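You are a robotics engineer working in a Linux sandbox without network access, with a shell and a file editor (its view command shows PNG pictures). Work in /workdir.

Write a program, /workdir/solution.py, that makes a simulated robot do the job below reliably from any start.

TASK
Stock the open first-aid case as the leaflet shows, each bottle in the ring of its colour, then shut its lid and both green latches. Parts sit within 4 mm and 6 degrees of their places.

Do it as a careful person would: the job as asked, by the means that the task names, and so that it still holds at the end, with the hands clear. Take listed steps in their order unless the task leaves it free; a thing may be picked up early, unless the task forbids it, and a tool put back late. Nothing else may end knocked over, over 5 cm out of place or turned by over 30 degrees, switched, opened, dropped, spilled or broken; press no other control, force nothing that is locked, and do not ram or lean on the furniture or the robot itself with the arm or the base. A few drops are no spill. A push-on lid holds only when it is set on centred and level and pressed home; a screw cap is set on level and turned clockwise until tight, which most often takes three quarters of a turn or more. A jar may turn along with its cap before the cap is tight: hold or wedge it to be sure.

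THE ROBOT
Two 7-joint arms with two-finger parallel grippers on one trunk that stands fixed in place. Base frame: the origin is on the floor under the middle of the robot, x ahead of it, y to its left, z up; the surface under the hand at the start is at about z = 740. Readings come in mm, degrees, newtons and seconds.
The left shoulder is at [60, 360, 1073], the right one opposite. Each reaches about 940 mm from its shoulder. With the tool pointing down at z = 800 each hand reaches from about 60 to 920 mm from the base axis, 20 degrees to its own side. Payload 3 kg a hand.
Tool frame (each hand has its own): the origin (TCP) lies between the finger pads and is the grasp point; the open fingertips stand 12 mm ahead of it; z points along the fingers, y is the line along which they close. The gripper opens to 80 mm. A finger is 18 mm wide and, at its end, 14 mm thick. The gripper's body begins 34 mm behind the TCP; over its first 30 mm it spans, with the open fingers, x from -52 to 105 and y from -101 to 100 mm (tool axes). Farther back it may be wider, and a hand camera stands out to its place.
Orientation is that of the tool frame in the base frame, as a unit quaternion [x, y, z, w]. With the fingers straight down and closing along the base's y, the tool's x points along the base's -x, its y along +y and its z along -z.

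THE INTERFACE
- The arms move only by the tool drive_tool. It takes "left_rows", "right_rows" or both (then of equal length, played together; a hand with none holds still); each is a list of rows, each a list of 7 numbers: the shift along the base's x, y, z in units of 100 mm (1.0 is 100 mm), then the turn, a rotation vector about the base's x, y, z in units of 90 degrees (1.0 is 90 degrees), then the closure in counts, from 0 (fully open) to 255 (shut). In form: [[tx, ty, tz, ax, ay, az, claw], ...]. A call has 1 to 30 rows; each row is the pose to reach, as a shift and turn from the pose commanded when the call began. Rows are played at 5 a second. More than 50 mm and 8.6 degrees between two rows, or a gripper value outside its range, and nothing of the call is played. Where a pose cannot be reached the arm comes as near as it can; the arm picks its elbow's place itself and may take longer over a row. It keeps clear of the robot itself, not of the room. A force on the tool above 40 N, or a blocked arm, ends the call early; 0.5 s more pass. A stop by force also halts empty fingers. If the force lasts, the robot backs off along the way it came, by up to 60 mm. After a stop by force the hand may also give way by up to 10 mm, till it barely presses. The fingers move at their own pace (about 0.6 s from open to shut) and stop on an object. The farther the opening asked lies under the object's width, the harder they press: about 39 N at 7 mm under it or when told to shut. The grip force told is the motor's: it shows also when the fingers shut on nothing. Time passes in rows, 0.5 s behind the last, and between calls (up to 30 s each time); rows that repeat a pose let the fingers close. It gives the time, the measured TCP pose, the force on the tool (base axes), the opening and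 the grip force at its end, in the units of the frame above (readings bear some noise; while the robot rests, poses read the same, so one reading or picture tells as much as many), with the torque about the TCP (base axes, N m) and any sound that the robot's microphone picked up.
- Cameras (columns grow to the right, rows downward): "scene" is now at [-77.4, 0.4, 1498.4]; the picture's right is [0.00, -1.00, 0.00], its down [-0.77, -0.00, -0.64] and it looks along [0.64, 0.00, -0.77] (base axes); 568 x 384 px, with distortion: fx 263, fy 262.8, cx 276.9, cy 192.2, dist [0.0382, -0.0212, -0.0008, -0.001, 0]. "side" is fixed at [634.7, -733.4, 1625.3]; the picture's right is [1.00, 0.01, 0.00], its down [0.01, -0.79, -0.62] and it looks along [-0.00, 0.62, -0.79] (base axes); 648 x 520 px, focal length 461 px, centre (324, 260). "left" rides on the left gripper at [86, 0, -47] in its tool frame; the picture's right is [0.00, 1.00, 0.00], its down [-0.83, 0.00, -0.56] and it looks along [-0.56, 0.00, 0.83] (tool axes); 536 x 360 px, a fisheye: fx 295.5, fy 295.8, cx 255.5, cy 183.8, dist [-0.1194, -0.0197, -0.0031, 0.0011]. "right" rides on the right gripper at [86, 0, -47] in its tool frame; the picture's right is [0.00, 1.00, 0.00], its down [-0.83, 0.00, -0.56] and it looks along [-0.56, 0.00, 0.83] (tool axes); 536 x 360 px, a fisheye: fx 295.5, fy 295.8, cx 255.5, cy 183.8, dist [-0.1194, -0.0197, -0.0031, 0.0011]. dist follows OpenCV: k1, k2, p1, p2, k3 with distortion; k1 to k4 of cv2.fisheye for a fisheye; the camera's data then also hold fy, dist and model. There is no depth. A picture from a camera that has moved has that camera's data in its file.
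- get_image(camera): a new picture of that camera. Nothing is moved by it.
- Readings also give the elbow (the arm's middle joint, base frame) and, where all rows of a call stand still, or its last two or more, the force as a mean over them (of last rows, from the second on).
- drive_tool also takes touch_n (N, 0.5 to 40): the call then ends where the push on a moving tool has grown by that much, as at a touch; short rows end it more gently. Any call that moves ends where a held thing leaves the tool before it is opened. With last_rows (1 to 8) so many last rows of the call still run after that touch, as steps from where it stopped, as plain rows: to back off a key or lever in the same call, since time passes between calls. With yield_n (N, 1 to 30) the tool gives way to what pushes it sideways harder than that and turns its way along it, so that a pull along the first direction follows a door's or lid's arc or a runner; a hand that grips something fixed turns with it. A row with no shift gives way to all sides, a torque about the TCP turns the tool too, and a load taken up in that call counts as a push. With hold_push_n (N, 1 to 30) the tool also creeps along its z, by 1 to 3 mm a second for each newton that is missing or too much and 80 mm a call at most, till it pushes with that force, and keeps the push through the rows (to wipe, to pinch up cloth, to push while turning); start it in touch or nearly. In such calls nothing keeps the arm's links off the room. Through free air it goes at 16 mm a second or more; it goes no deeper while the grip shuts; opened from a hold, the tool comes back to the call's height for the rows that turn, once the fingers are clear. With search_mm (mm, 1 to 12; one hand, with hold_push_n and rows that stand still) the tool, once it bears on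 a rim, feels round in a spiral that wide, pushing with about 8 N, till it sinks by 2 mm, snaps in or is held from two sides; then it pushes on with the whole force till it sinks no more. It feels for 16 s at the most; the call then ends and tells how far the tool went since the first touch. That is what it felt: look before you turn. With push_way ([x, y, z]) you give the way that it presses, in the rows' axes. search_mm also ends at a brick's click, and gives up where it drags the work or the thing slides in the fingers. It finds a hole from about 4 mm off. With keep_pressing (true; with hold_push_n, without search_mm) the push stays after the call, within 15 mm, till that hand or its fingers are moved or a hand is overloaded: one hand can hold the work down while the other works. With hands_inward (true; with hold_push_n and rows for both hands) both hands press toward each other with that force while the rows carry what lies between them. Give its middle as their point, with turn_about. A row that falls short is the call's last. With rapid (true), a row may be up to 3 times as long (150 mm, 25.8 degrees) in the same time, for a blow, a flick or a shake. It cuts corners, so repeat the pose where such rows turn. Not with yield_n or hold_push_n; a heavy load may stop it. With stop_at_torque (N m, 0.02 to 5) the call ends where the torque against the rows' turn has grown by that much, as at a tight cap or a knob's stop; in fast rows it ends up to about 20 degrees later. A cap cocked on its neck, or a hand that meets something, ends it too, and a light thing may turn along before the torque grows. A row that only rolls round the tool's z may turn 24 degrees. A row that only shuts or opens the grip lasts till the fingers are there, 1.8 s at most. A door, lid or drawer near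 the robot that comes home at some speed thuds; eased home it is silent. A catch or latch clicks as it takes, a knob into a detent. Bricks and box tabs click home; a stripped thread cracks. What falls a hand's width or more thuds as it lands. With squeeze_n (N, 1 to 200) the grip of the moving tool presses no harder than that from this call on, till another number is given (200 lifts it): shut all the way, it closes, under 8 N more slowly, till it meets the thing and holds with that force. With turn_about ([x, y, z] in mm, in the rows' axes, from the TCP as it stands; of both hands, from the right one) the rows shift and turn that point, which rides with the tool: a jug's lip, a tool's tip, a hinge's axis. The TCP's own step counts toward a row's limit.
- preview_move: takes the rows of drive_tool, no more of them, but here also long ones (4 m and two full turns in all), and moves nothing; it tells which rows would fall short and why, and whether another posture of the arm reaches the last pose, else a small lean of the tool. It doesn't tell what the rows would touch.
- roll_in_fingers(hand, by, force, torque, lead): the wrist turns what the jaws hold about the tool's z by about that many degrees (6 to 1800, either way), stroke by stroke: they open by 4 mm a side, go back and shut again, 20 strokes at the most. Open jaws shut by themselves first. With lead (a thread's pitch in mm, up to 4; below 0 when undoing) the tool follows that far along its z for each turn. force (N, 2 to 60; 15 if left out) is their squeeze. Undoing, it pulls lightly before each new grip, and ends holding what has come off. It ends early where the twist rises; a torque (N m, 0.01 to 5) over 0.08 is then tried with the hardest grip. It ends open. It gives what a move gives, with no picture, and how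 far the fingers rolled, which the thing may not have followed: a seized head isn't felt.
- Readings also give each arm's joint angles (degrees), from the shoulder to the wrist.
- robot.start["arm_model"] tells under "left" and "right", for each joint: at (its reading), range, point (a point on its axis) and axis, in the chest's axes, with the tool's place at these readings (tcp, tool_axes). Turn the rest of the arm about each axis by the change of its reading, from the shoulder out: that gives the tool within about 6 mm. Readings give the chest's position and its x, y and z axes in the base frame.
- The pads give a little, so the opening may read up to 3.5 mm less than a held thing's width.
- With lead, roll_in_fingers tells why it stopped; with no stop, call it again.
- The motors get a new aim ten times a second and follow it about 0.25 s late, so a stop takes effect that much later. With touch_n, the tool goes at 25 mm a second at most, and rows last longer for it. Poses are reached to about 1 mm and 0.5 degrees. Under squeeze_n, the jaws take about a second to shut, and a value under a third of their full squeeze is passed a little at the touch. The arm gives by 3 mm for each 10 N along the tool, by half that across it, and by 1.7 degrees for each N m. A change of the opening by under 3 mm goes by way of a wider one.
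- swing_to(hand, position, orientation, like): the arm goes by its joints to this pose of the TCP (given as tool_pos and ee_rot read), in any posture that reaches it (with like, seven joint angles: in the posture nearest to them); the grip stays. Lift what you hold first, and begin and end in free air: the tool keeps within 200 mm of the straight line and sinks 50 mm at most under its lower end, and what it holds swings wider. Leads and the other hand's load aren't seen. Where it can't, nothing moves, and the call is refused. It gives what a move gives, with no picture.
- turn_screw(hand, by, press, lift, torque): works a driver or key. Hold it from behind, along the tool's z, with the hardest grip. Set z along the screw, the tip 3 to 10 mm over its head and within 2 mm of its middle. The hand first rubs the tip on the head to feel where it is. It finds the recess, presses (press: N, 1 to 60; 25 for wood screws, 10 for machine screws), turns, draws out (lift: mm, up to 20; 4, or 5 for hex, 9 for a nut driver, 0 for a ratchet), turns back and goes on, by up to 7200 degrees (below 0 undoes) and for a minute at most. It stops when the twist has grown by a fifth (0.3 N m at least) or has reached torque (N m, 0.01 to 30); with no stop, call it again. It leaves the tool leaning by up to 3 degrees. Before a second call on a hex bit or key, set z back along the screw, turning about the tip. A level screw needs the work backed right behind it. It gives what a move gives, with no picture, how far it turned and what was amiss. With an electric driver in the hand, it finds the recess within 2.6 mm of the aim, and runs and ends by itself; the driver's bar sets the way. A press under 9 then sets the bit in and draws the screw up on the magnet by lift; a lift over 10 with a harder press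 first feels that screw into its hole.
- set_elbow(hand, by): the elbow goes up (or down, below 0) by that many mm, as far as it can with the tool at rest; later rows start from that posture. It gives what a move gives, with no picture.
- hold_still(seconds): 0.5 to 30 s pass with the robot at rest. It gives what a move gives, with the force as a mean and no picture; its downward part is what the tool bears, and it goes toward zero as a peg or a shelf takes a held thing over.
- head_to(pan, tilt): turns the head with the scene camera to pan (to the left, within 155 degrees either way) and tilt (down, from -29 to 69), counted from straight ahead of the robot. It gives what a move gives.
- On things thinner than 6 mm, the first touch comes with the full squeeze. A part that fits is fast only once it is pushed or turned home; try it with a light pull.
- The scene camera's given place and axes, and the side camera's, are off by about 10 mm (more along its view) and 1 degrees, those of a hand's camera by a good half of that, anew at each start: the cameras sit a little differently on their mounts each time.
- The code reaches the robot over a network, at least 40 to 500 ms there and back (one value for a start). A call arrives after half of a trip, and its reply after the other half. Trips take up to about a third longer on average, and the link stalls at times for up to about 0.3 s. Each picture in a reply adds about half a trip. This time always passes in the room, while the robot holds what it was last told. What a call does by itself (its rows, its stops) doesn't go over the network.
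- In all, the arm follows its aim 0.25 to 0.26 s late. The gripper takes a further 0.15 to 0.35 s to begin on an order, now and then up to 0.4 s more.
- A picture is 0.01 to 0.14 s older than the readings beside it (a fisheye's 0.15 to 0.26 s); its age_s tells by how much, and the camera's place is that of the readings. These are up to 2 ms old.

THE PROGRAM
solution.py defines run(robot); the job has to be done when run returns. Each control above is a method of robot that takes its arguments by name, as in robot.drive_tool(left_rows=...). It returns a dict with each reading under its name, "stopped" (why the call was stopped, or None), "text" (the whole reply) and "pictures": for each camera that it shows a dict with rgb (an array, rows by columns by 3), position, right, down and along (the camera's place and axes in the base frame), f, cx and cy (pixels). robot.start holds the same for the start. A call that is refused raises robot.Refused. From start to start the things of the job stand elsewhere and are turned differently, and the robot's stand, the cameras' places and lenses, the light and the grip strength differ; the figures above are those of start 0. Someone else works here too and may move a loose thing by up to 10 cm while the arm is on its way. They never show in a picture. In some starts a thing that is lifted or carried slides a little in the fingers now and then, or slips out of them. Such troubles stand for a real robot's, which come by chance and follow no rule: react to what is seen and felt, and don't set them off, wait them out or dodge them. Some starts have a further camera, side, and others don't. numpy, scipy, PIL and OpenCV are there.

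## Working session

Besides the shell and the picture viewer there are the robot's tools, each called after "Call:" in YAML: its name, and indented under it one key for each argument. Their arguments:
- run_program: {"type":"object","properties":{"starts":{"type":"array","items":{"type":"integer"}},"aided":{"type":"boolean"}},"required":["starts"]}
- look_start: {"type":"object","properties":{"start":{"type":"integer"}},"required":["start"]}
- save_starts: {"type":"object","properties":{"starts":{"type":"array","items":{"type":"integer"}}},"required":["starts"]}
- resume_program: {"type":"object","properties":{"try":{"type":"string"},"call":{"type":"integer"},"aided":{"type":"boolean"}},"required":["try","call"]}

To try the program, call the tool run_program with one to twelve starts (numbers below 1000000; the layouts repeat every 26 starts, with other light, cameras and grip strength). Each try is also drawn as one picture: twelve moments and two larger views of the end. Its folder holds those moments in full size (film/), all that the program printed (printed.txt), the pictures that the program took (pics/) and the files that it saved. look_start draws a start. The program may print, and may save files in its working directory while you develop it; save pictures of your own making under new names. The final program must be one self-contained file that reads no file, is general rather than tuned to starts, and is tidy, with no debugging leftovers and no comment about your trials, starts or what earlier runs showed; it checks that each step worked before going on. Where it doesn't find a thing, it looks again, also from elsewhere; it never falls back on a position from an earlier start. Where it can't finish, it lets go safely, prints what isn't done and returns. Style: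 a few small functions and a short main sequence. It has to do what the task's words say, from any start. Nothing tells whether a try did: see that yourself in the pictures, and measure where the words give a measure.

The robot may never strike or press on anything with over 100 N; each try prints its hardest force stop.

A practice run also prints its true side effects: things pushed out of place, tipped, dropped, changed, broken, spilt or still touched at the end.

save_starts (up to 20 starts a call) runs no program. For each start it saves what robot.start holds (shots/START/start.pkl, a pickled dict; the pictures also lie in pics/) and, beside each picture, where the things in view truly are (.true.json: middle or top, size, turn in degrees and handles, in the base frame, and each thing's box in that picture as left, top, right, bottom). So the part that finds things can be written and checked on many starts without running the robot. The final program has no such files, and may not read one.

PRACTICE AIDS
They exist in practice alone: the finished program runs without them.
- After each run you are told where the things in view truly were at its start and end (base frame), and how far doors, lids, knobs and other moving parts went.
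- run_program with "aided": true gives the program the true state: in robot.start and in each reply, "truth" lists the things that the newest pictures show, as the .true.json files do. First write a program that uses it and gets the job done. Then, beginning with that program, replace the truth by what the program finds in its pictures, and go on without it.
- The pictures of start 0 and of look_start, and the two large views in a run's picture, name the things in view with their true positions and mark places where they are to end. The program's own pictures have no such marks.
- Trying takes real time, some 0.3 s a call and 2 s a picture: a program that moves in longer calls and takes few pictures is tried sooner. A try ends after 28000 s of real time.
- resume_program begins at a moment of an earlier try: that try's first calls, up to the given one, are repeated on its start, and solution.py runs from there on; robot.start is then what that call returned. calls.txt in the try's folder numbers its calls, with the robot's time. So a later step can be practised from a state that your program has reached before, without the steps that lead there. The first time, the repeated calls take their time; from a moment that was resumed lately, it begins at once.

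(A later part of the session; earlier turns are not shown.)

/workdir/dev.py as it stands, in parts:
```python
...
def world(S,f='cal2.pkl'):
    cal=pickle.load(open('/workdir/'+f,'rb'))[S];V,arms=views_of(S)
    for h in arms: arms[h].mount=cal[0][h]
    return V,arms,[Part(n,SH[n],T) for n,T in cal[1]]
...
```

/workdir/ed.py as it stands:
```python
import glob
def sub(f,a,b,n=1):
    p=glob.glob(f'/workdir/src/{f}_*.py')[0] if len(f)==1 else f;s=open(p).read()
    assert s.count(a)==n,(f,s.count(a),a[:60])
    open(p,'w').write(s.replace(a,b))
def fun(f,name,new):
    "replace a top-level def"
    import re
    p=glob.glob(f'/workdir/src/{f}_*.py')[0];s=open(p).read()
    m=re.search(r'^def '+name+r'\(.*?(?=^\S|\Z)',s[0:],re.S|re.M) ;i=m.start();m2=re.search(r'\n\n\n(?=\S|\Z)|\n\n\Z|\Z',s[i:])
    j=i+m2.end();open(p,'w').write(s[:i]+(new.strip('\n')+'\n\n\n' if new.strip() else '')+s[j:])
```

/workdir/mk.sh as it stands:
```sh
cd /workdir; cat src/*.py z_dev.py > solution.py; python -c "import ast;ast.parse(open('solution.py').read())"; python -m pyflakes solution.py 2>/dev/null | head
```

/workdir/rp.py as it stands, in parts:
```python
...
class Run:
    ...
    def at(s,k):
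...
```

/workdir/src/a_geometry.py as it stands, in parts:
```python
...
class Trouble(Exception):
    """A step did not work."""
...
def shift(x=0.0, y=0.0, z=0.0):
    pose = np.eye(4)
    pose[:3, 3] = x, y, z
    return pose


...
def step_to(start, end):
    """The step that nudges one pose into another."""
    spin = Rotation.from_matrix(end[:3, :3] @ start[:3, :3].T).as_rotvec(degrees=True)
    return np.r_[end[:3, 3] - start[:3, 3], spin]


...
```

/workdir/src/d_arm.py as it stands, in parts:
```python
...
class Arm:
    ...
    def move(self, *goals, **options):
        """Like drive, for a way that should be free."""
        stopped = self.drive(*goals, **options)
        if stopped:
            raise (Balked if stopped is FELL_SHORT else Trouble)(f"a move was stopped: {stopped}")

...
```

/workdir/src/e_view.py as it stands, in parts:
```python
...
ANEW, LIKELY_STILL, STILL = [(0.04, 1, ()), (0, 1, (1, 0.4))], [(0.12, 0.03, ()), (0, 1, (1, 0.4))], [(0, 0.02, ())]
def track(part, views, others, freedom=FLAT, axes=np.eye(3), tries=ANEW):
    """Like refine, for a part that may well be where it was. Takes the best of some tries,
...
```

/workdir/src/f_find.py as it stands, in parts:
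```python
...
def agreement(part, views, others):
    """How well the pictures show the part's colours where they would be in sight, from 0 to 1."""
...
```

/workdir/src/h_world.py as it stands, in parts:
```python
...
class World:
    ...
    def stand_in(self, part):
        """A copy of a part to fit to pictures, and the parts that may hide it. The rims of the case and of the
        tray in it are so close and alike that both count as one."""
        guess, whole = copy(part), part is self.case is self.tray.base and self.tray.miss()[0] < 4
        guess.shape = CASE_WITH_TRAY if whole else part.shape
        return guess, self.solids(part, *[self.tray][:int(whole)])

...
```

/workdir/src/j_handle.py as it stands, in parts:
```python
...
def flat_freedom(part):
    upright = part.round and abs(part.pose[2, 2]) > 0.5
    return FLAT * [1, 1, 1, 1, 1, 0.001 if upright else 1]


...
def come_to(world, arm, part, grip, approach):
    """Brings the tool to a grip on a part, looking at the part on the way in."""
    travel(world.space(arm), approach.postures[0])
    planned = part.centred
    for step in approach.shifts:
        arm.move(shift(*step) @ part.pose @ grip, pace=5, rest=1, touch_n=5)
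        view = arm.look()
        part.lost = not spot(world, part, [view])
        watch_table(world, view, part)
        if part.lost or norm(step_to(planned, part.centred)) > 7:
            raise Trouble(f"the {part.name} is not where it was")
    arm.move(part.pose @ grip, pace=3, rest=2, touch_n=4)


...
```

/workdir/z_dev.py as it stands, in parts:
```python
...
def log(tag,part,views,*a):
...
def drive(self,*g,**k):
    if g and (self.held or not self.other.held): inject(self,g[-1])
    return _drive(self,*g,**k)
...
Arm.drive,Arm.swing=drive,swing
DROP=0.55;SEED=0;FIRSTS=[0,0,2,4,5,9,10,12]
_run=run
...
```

```bash
cd /workdir && sed -n 132,158p runs/027_start30/log.txt | sed 's/the force on the tool changed by as much as was asked.*w=/ w=/' | cut -c1-150; cat > t12.py <<'E'
from rp import *
R=Run('027_start30')
for k in (62,64,65,68,69):
    w,p,vs=R.at(k)
    for leash in (1,2,3):
        g,o=w.stand_in(p);s=track(g,vs,o,flat_freedom(p)*[leash,leash,1,1,1,1])*agreement(g,vs,o)**.5
        print(k,leash,round(s,2),step_to(p.pose,g.pose))
E
python t12.py
```

```text
1140s #125 spot bottle carrier 0.37 [0.6 -0.2 -0.0 0.0 -0.0 0.1] err[2.0 -0.2 3.6]
1151s #126 grip bottle carrier 13.20 [1.2 0.1 0.0 -0.1 0.2 0.2] 869
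1162s #127 spot case 0.59 [0.2 0.0 -0.0 0.0 -0.0 0.1] err[0.4 -0.5 0.2]
1162s #128 load bottle carrier 0.60 0.60 [-0.0 -0.0 0.0 -0.0 0.0 0.1] err[2.0 -0.8 3.4]
1167s #129 spot case 0.63 [0.0 0.0 -0.0 0.0 -0.0 -0.0] err[0.4 -0.5 0.2]
1167s #130 load bottle carrier 0.63 0.63 [0.1 0.1 -0.1 -0.1 0.1 0.0] err[2.2 -0.8 3.5]
1169s stopped: stopped in row 4 (left hand):  w=13.2 at [640.2, 128.3, 893.6]
1169s #131 TROUBLE case a move was stopped: stopped in row 4 (left hand): the force on the tool changed by as much as was asked; the commanded pose no
1179s #132 spot case 0.62 [0.1 0.0 -0.0 0.0 -0.0 0.0] err[0.5 -0.5 0.2]
1179s #133 load bottle carrier 0.62 0.62 [-0.1 -0.0 0.1 0.0 -0.1 0.0] err[2.3 -0.4 4.1]
1184s #134 spot case 0.61 [-0.0 0.0 -0.0 0.0 0.0 -0.0] err[0.5 -0.4 0.2]
1184s #135 load bottle carrier 0.64 0.64 [0.0 -0.0 -0.0 0.0 0.0 -0.0] err[2.3 -0.4 4.4]
1186s stopped: stopped in row 4 (left hand):  w=13.2 at [640.5, 128.7, 893.7]
1186s #136 TROUBLE case a move was stopped: stopped in row 4 (left hand): the force on the tool changed by as much as was asked; the commanded pose no
1195s #137 spot case 0.39 [-0.0 -0.0 0.0 0.0 0.0 0.0] err[0.5 -0.4 0.2]
1195s #138 load bottle carrier 0.57 0.57 [-0.1 0.1 0.1 -0.1 -0.0 0.0] err[2.3 0.4 3.6]
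1202s stopped: stopped in row 4 (left hand):  w=13.2 at [729.3, 470.1, 817.9]
1207s #139 plan bottle carrier left direct 7.25 [0.0 0.0 74.0]
1216s #140 spot bottle carrier 0.50 [-1.8 0.2 0.0 0.0 -0.0 -0.2] err[0.2 0.2 0.0]
1220s #141 spot bottle carrier 0.50 [-0.1 -0.0 0.0 -0.0 0.0 0.1] err[0.1 0.2 0.0]
1227s #142 grip bottle carrier 13.10 [0.4 -0.0 0.2 -0.1 0.0 0.1] 1008
1237s #143 spot case 0.53 [-0.1 0.1 0.0 0.0 0.0 -0.0] err[0.4 -0.4 0.2]
1237s #144 load bottle carrier 0.67 0.67 [-0.0 -0.1 0.1 -0.0 -0.0 -0.1] err[-0.2 -0.1 0.4]
1241s #145 spot case 0.55 [0.1 -0.0 -0.0 0.0 -0.0 -0.0] err[0.5 -0.4 0.2]
1241s #146 load bottle carrier 0.68 0.68 [0.1 0.0 -0.1 -0.0 0.0 -0.1] err[-0.2 -0.2 -0.6]
1260s stopped: stopped in row 4 (left hand):  w=13.1 at [641.3, 128.8, 818.3]
1262s #147 spot case 0.47 [0.0 -0.1 -0.0 -0.0 -0.0 0.0] err[0.5 -0.4 0.2]
62 1 0.31 [-0.  0. -0. -0.  0. -0.]
62 2 0.31 [-0.  0. -0. -0.  0. -0.]
62 3 0.31 [-0.  0. -0. -0.  0. -0.]
64 1 0.24 [ 0.    0.04 -0.   -0.    0.    0.04]
64 2 0.24 [ 0.    0.01 -0.   -0.    0.   -0.01]
64 3 0.24 [ 0.    0.01 -0.   -0.    0.   -0.01]
65 1 0.31 [-0. -0.  0. -0.  0. -0.]
65 2 0.58 [-1.47  7.62 -0.   -0.    0.    0.  ]
65 3 0.53 [-1.48  7.61 -0.   -0.    0.    0.07]
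68 1 0.28 [-0.    0.02 -0.   -0.    0.    0.06]
68 2 0.63 [-1.56  7.81 -0.   -0.    0.   -0.07]
68 3 0.63 [-1.56  7.81 -0.   -0.    0.   -0.07]
69 1 0.31 [-0.   -0.   -0.   -0.    0.   -0.01]
69 2 0.55 [-1.52  7.81 -0.   -0.    0.    0.03]
69 3 0.31 [-0.   -0.01 -0.   -0.    0.   -0.01]
```

```bash
cd /workdir && cat > e6.py <<'E'
from ed import *
fun('j','spot','''
def spot(world, part, views, tries=ANEW, enough=0.2):
    """Measures anew a part that rests on something. Tells whether it is still about where it was."""
    def fit(aside, bonus):
        guess, others = world.stand_in(part)
        guess.pose = shift(*aside) @ part.pose
        share = track(guess, views, others, flat_freedom(part), tries=tries)
        return share * agreement(guess, views, others) ** 0.5 * bonus, guess.pose

    fits = [fit((0, 0), 1)]
    if fits[0][0] < 0.45 and part is not world.case and tries is ANEW:
        fits += [fit(aside, 0.8) for aside in product((-10, 0, 10), repeat=2) if any(aside)]
    score, pose = max(fits, key=lambda fit: fit[0])
    before = part.pose  # log
    if score >= enough:
        part.pose = pose
    log("spot", part, views, score, step_to(before, pose))
    return score >= enough
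''')
E
python e6.py; cat > t13.py <<'E'
from rp import *
import sys,time
t0=time.time()
for name in sys.argv[1:]:
    R=Run(name)
    for k,r in enumerate(R.rec):
        if r['tag']=='spot' and r['idx']!=0 and 'err[' in r['line']:
            l=r['line'];s=float(l.split('[')[0].split()[-1])
            if s<0.45 and s>0:
                w,p,vs=R.at(k)
                if p.base is not None: continue
                e=np.array(l.split('err[')[1][:-1].split(),float);m=p.middle
                ok=spot(w,p,vs);d=p.middle-m
                if norm(d)>1.5 or norm(e[:2])>3: print(name,k,p.name,s,ok,e[:2],(e+d)[:2])
    print(name,time.time()-t0)
E
timeout 550 python t13.py 027_start30 027_start32 027_start33 027_start34 027_start36 025_start31 025_start35 025_start41 025_start46 | cut -c1-120
```

```text
Traceback (most recent call last):
  File "/workdir/t13.py", line 13, in <module>
    ok=spot(w,p,vs);d=p.middle-m
  File "/workdir/src/j_handle.py", line 28, in spot
    log("spot", part, views, score, step_to(before, pose))
    ^^^
NameError: name 'log' is not defined
```

```bash
cd /workdir && cat dev.py; head -12 t11.py
```

```text
import os;os.environ["OMP_NUM_THREADS"]=os.environ["OPENBLAS_NUM_THREADS"]="1"
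import sys,time,types
from util import *
np.set_printoptions(suppress=True,precision=2,linewidth=200)
for f in sorted(glob.glob('/workdir/src/*.py')): exec(compile(open(f).read(),f,'exec'))
class FakeArm:
    def __init__(s,side): s.side=side;s.mount=CAMERA.copy();s.width=80;s.wood=None;s.other=types.SimpleNamespace(pose=shift(0,0,5000),width=80)
def views_of(S,arms=None):
    P=pickle.load(open(f'/workdir/data/{S}.pkl','rb'));arms=arms or {h:FakeArm(h) for h in('left','right')};V=[]
    for c in P:
        if c['side'] in arms:
            A=arms[c['side']];A.pose=c['tool'];A.other.pose=shift(0,0,5000);v=View(c,A);v.tag=c['tag'];V.append(v)
    return V,arms
def tpose(t):
    T=shift(*t['centre'][:2],t['foot_top_z'][0])@turn(z=t['yaw'])
    if 'case' in t['name']: T=T@shift(y=-2.5)
    if 'gauze' in t['name']: T=shift(*t['centre'])@turn(z=t['yaw'])@turn(x=90)
    return T
def draw(v,parts,k=2,others=None,crop=False,gain=1.3):
    im=np.clip(up(v.rgb,k)*gain,0,255).astype(np.uint8);U=[]
    for p in parts:
        u=v.project(moved(p.pose,v.edges(p,[o for o in (others or parts) if o is not p])[0]));U.append(u)
        for q in u: cv2.circle(im,tuple(np.round((q+.5)*k-.5).astype(int)),1 if k!=2 else 1,(255,0,0),-1)
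    if crop:
        u=np.vstack(U)
        if not len(u): return im[:10,:10]
        lo=np.maximum(u.min(0)*k-20,0).astype(int);hi=(u.max(0)*k+20).astype(int);im=im[lo[1]:hi[1],lo[0]:hi[0]]
    return im[::-1,::-1].copy()
SH={'first-aid case':CASE,'low divider':Shape(block('green',0,0,(0,42),79,1.5)),'tall divider':Shape(block('green',0,0,(0,68),79,1.5)),
 'chest syrup carton':CARTON,'blue wipes pack':WIPES,'spirit bottle':bottle_shape('white',21.5,116),'lotion bottle':bottle_shape('yellow',21.5,98),
 'saline bottle':bottle_shape('blue',16.5,96),'iodine bottle':bottle_shape('brown',16.5,88),'bottle carrier':CARRIER,'sleeved gauze bandage':GAUZE,
 'pink strapping roll':roll_shape('pink'),'blue strapping roll':roll_shape('blue')}
def true_parts(S):
    ps=[Part(t['name'],SH[t['name']],tpose(t)) for t in truth(S)];ps.sort(key=lambda p:list(SH).index(p.name));return ps
def world(S,f='cal2.pkl'):
    cal=pickle.load(open('/workdir/'+f,'rb'))[S];V,arms=views_of(S)
    for h in arms: arms[h].mount=cal[0][h]
    return V,arms,[Part(n,SH[n],T) for n,T in cal[1]]
def avg_ortho(items,plane,val,r1,r2,k=4,title=''):
    cs=[dict(rgb=v.rgb,v=v,T=T) for v,T in items]
    return ortho(cs,lambda c,Q:c['v'].project(moved(c['T'],Q)),(np.eye(3),np.zeros(3)),plane,val,r1,r2,k,title=title)
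def close7():
    _,arms,ps=world(7);V=[]
    for c in pickle.load(open('/workdir/runs/006_start7/pics.pkl','rb')):
        if c['side'] in arms: A=arms[c['side']];A.pose=shift(*c['p']);V.append(View(c,A))
    return V,arms,ps
def zoom(v,p,others=(),size=260,marks=True,gain=1.4):
    u=v.project(moved(p.pose,p.shape.rims[:,:3]));c=(u.min(0)+u.max(0))/2;k=size/(np.ptp(u,axis=0).max()*1.25)
    im=cv2.warpAffine(v.rgb,np.array([[k,0,size/2-k*c[0]],[0,k,size/2-k*c[1]]]),(size,size),flags=cv2.INTER_CUBIC);im=(im*gain).clip(0,255).astype(np.uint8)
    if marks:
        for q in v.project(moved(p.pose,v.edges(p,others)[0])): cv2.circle(im,tuple(np.round((q-c)*k+size/2).astype(int)),1,(255,0,0) if 'pink' not in p.name else (0,255,0),-1)
    return im[::-1,::-1].copy()
from rp import *
import dev
def lg(t,p,v,*a):
    if t in('seek','load'): print(p.name,*[np.round(x,1 if isinstance(x,np.ndarray) else 2) if not isinstance(x,(bool,np.bool_)) else x for x in a],end=' ')
dev.log=lg
for a in sys.argv[1:]:
    n,*ks=a.split(':');R=Run(n)
    for k in map(int,ks):
        print(n[-2:],k,end=' ');t0=time.time()
        if R.rec[k]['tag']=='seek':
            R.at(k-1);it=R.parts[R.rec[k]['idx']];old=it.pose;w,it,V=R.at(k);it.base=None;it.pose=old;it.lost=True;locate(w,it,V,np.r_[it.middle[:2],TABLE+25]);m=it.middle
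        else:
```

```bash
cd /workdir && echo "def log(*a): pass" >> dev.py; timeout 550 python t13.py 027_start30 027_start32 027_start33 027_start34 027_start36 025_start31 025_start35 025_start41 025_start46 | cut -c1-120
```

```text
027_start30 62 syrup carton 0.31 True [  2.5 -13. ] [-0.18  0.26]
027_start30 64 syrup carton 0.25 True [  1.8 -12.9] [-0.81  0.27]
027_start30 65 syrup carton 0.3 True [ 1.1 -7.3] [-0.37  0.32]
027_start30 68 syrup carton 0.28 True [ 1.1 -8.1] [-0.46 -0.29]
027_start30 69 syrup carton 0.31 True [ 1.1 -8.3] [-0.42 -0.49]
027_start30 72 syrup carton 0.29 True [ 1.1 -8.2] [-0.44 -0.44]
027_start30 73 syrup carton 0.29 True [ 1.3 -7.9] [-0.2  -0.17]
027_start30 4.8502020835876465
027_start32 5.005859136581421
027_start33 121 lotion bottle 0.32 True [-0.6 -0.1] [-2.31  0.45]
027_start33 185 gauze bandage 0.11 False [-29.9  86.6] [-29.9  86.6]
027_start33 7.852385997772217
027_start34 9.569806575775146
027_start36 10.280435800552368
025_start31 11.582147359848022
025_start35 12.688924551010132
025_start41 14.868693828582764
025_start46 74 bottle carrier 0.04 False [-42.3 -31.7] [-42.3 -31.7]
025_start46 17.97338318824768
```

```bash
cd /workdir && cat src/d_arm.py
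```

```text
# ---------------------------------------------------------------- moving an arm

CAMERA = shift(85.8, 0, -47.25) @ turn(y=-34.21) @ turn(z=90)
LINK_BALLS = np.array([                       # link, centre, radius; for the right arm
    (2, 0, 0, -200, 62), (2, 0, 0, -90, 62), (3, 0, 0, 55, 64), (3, 0, 0, -55, 64), (3, -82, 90, 0, 62),
    (4, 0, 0, -235, 58), (4, 0, 25, -180, 56), (4, 0, 70, -135, 46), (4, 0, 88, -88, 42),
    (4, 0, 85, -42, 48), (4, 0, 72, 0, 56), (5, 0, 0, -17, 53), (5, 0, 0, 17, 53), (5, 45, 0, 0, 52),
    (5, 88, 38, 0, 52), (6, 0, 0, 15, 48), (6, 0, 0, 70, 54)], float)
HAND_BALLS = [(7, 0, 62, -70, 62), (7, 0, -62, -70, 62), (7, 0, 0, -40, 68), (7, 90, 0, -62, 36)]
HAND_BOXES = np.array([                       # x, y and z ranges in the tool frame
    (-20, 20, -102, 102, -62, -34), (-26, 26, -104, 104, -118, -62), (-34, 34, -90, 90, -148, -108),
    (-52, -20, -17, 17, -82, -43), (20, 80, -6, 6, -100, -66)], float)
CAMERA_BOX = np.array((74, 112, -14, 14, -84, -47), float)
FINGER_BOXES = np.array([(-9, 9, 0, 14, -6, 12), (-9.5, 9.5, 4, 17.5, -11, -6), (-10, 10, 4, 22, -17, -11),
                         (-11, 11, 4, 26.5, -34, -17)])
MAST = np.array(list(product((-200, -170, -140), (-40, -20, 0, 20, 40), range(740, 1500, 20))))
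AMPLE = 25.0
FELL_SHORT = "the arm fell short"


def box_distance(boxes, points):
    """The least distance between any of the boxes and any of the points; negative inside."""
    low, high, points = boxes.T[0::2, :, None], boxes.T[1::2, :, None], np.ascontiguousarray(points.T)
    points = points.compress(((points > low.min(1) - 28) & (points < high.max(1) + 28)).all(0), axis=1)[:, None]
    beyond = np.maximum(low - points, points - high)
    return (norm(np.maximum(beyond, 0), axis=0) + np.minimum(beyond.max(0), 0)).min(initial=np.inf)


def finger_boxes(opening):
    one = FINGER_BOXES + np.array([0, 0, 1, 1, 0, 0]) * opening / 2
    return np.r_[one, one[:, [0, 1, 3, 2, 4, 5]] * [1, 1, -1, -1, 1, 1]]


def lowest(boxes, pose):
    """The height of the lowest corner of some boxes at a pose."""
    return np.minimum(boxes[:, 0::2] * pose[2, :3], boxes[:, 1::2] * pose[2, :3]).sum(1).min() + pose[2, 3]


@cache
def hand_shape(opening):
    boxes = np.r_[HAND_BOXES, finger_boxes(opening), [CAMERA_BOX]].reshape(-1, 3, 2)
    return Shape(*[block("plain", x.mean(), y.mean(), z, np.ptp(x) / 2, np.ptp(y) / 2) for x, y, z in boxes], spacing=10)


class Space:
    """The obstacles around one arm, as points. Room is the clearance, less a margin for the coarser parts.
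    Only so many ways are tried in one space."""

    def __init__(self, arm, points):
        self.arm, self.points = arm, np.asfortranarray(np.r_[points, MAST])
        self.tree = cKDTree(self.points, balanced_tree=False)
        self.fingers = finger_boxes(arm.width)
        self.load = moved(arm.held.offset, arm.held.shape.skin[::3]) if arm.held else ()
        self.body = np.r_[HAND_BOXES, [CAMERA_BOX + np.repeat(arm.mount[:3, 3] - CAMERA[:3, 3], 2)]]
        self.others, self.other_radii = arm.other.balls(arm.other.parked)
        self.patience = repeat(True, 2500)

    def beside(self, posture):
        """The same with the other arm in a posture, rather than parked."""
        space = copy(self)
        space.others = self.arm.other.balls(posture)[0]
        return space

    def with_hand(self, opening, load=()):
        space = copy(self)
        space.fingers, space.load = finger_boxes(opening), load
        return space

    def clears(self, points, by=2):
        """Whether the hand keeps off some points in its own frame."""
        return box_distance(self.fingers, points) > by and box_distance(self.body, points) > by

    def load_room(self, pose):
        if not len(self.load):
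            return AMPLE
        points = moved(pose, self.load)
        return min(self.tree.query(points, distance_upper_bound=AMPLE + 5)[0].min(), points[:, 2].min() - TABLE) - 4

    def hand_room(self, pose):
        near = moved(inv(pose), self.points[(abs(self.points - moved(pose, (10, 0, -60))) < 160).all(1)])
        room = min(AMPLE, self.load_room(pose))
        for boxes, margin in ((self.fingers, 0), (self.body, 2)):
            room = min(room, box_distance(boxes, near) - margin, (lowest(boxes, pose) - TABLE - margin) * 2)
        return room

    def link_room(self, postures):
        centres, radii = self.arm.balls(postures)
        links = len(LINK_BALLS)
        gaps = self.tree.query(centres[:, :links], distance_upper_bound=100)[0]
        gaps = (np.minimum(gaps, centres[:, :links, 2] - TABLE) - radii[:links]).min(1)
        apart = norm(centres[:, :, None] - self.others[0], axis=3) - radii[:, None] - self.other_radii
        return np.minimum(np.minimum(gaps - 6, apart.min((1, 2)) / 2 - 5), AMPLE)

    def room(self, postures, enough=0.0):
        """The least room along a path; the search ends early once it is under enough."""
        room = self.link_room(postures).min()
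        for pose in self.arm.chain.frames(postures)[:, -1]:
            if room < enough:
                break
            room = min(room, self.hand_room(pose))
        return room


class Arm:
    """One arm with its gripper and camera."""

    def __init__(self, robot, side):
        self.robot, self.side, self.other = robot, side, None
        self.chain = Chain(robot.start, side)
        self.mirror, self.shunned, self.chance = self.chain.signs[0], [], np.random.default_rng(0)
        self.parked = min(self.chain.postures(shift(330, -380 * self.mirror, 1230) @ downward()), key=self.awkwardness)
        self.mount, self.white = CAMERA, None
        self.claw, self.held = 0.0, None
        self.read(robot.start)
        self.aim = self.pose

    def read(self, reply):
        self.posture = np.array(reply[self.side + "_joint angles"], float)
        self.pose = shift(*reply[self.side + "_tool_pos"])
        self.pose[:3, :3] = Rotation.from_quat(reply[self.side + "_ee_rot"]).as_matrix()
        self.width = reply[self.side + "_gripper_width"]

    def note(self, reply):
        """Takes over a reply's readings and tells why the call was stopped, if it was."""
        self.read(reply)
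        self.other.read(reply)
        return reply["stopped"]

    def balls(self, postures):
        """Spheres that cover the arm: their centres for each posture, and their radii."""
        balls = np.r_[LINK_BALLS, HAND_BALLS]
        balls[balls[:, 0] == 4, 2] *= self.mirror
        frames = self.chain.frames(postures)[:, balls[:, 0].astype(int)]
        return np.einsum("nbij,bj->nbi", frames[..., :3, :3], balls[:, 1:4]) + frames[..., :3, 3], balls[:, 4]

    def awkwardness(self, postures):
        """Grows with a low elbow, a folded wrist, a stretched arm, joints near their ends, and where the robot has balked."""
        postures = np.atleast_2d(postures)
        first, _, third, elbow, twist, nod, _ = postures.T
        return ((abs(first) + abs(third)) / 60 + abs(twist) / 45 + np.maximum(20 - self.chain.slack(postures), 0) / 4
                + np.maximum(50 - elbow, 0) / 6 + np.maximum(nod - 125, 0) / 5 + np.maximum(abs(twist) - 100, 0) / 6
                + sum(15 * (abs(postures - shunned).max(1) < 20) for shunned in self.shunned))

    def drive(self, *goals, pace=30.0, rest=0, **options):
        """Moves the tool in straight lines through poses, by pace mm a row. Tells why it stopped early."""
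        poses, last = [], self.aim
        for goal in goals:
            step = step_to(last, goal)
            count = int(max(norm(step[:3]) / pace, norm(step[3:]) / min(7, pace * 0.6))) + 1
            poses += [nudged(last, step * share) for share in np.arange(1, count + 1) / count]
            last = goal
        poses += [last] * rest
        for first in range(0, len(poses), 30):
            batch = poses[first:first + 30]
            rows = [(step_to(self.aim, pose) / np.repeat([100, 90], 3)).tolist() + [self.claw] for pose in batch]
            stopped = self.note(self.robot.drive_tool(**{self.side + "_rows": rows}, **options))
            if stopped or norm(step_to(self.pose, batch[-1])) > 8:
                self.aim = nearest_on([self.aim] + batch, self.pose) if "row's line" in str(stopped) else self.pose
                return stopped or FELL_SHORT
            self.aim = batch[-1]
        return None

    def move(self, *goals, **options):
        """Like drive, for a way that should be free."""
        stopped = self.drive(*goals, **options)
        if stopped:
            raise (Balked if stopped is FELL_SHORT else Trouble)(f"a move was stopped: {stopped}")

    def jaws(self, opening, squeeze=200):
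        self.claw = float(np.clip(255 * (1 - opening / 80), 0, 255))
        self.drive(rest=4, squeeze_n=squeeze)

    def swing(self, posture, insist):
        """Goes to a posture by the joints. Where the robot refuses that, insisting takes the tool the same way by rows."""
        pose = self.chain.tool(posture)
        try:
            stopped = self.note(self.robot.swing_to(
                hand=self.side, position=pose[:3, 3].tolist(), like=posture.tolist(),
                orientation=Rotation.from_matrix(pose[:3, :3]).as_quat().tolist()))
        except self.robot.Refused as refusal:
            log("refused", Part(self.side, None), [], self.posture, posture, str(refusal))
            if not insist:
                raise Balked(str(refusal)) from refusal
            self.move(*self.chain.frames(np.linspace(self.posture, posture, 12)[1:])[:, -1], pace=15)
            return
        self.aim = self.pose if stopped else pose
        if stopped:
            raise Trouble(f"a swing was stopped: {stopped}")

    def weigh(self):
        """The force and the torque on the resting tool."""
        replies = [self.robot.hold_still(seconds=0.5) for _ in range(3)]
        self.note(replies[-1])
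        return np.mean([(reply[self.side + "_mean force"], reply[self.side + "_ft_torque"]) for reply in replies], axis=0)

    def look(self):
        self.note(self.robot.hold_still(seconds=0.5))
        view = View(self.robot.get_image(camera=self.side)["pictures"][self.side], self)
        self.pose = view.tool
        return view

    def looking(self, target, yaw, dip, distance):
        """The tool pose from which the camera looks at a point, toward yaw and down by dip."""
        pose = downward(yaw, 55.8 - dip)
        pose[:3, 3] = target - moved(pose @ self.mount, (0, 0, distance))
        return pose
```

```bash
cd /workdir && cat > e7.py <<'E'
from ed import *
sub('j','fit(aside, 0.8)','fit(aside, 0.7)')
sub('j','''    arm.move(part.pose @ grip, pace=3, rest=2, touch_n=4)
''','''    part.lost = bool(arm.drive(part.pose @ grip, pace=3, rest=2, touch_n=4))
    if part.lost:
        raise Trouble(f"the fingers did not get to the {part.name}")
''')
sub('/workdir/z_dev.py','DROP=0.55;SEED','DROP=0.0;SEED')
E
python e7.py; sh mk.sh
```

```text
(no output)
```

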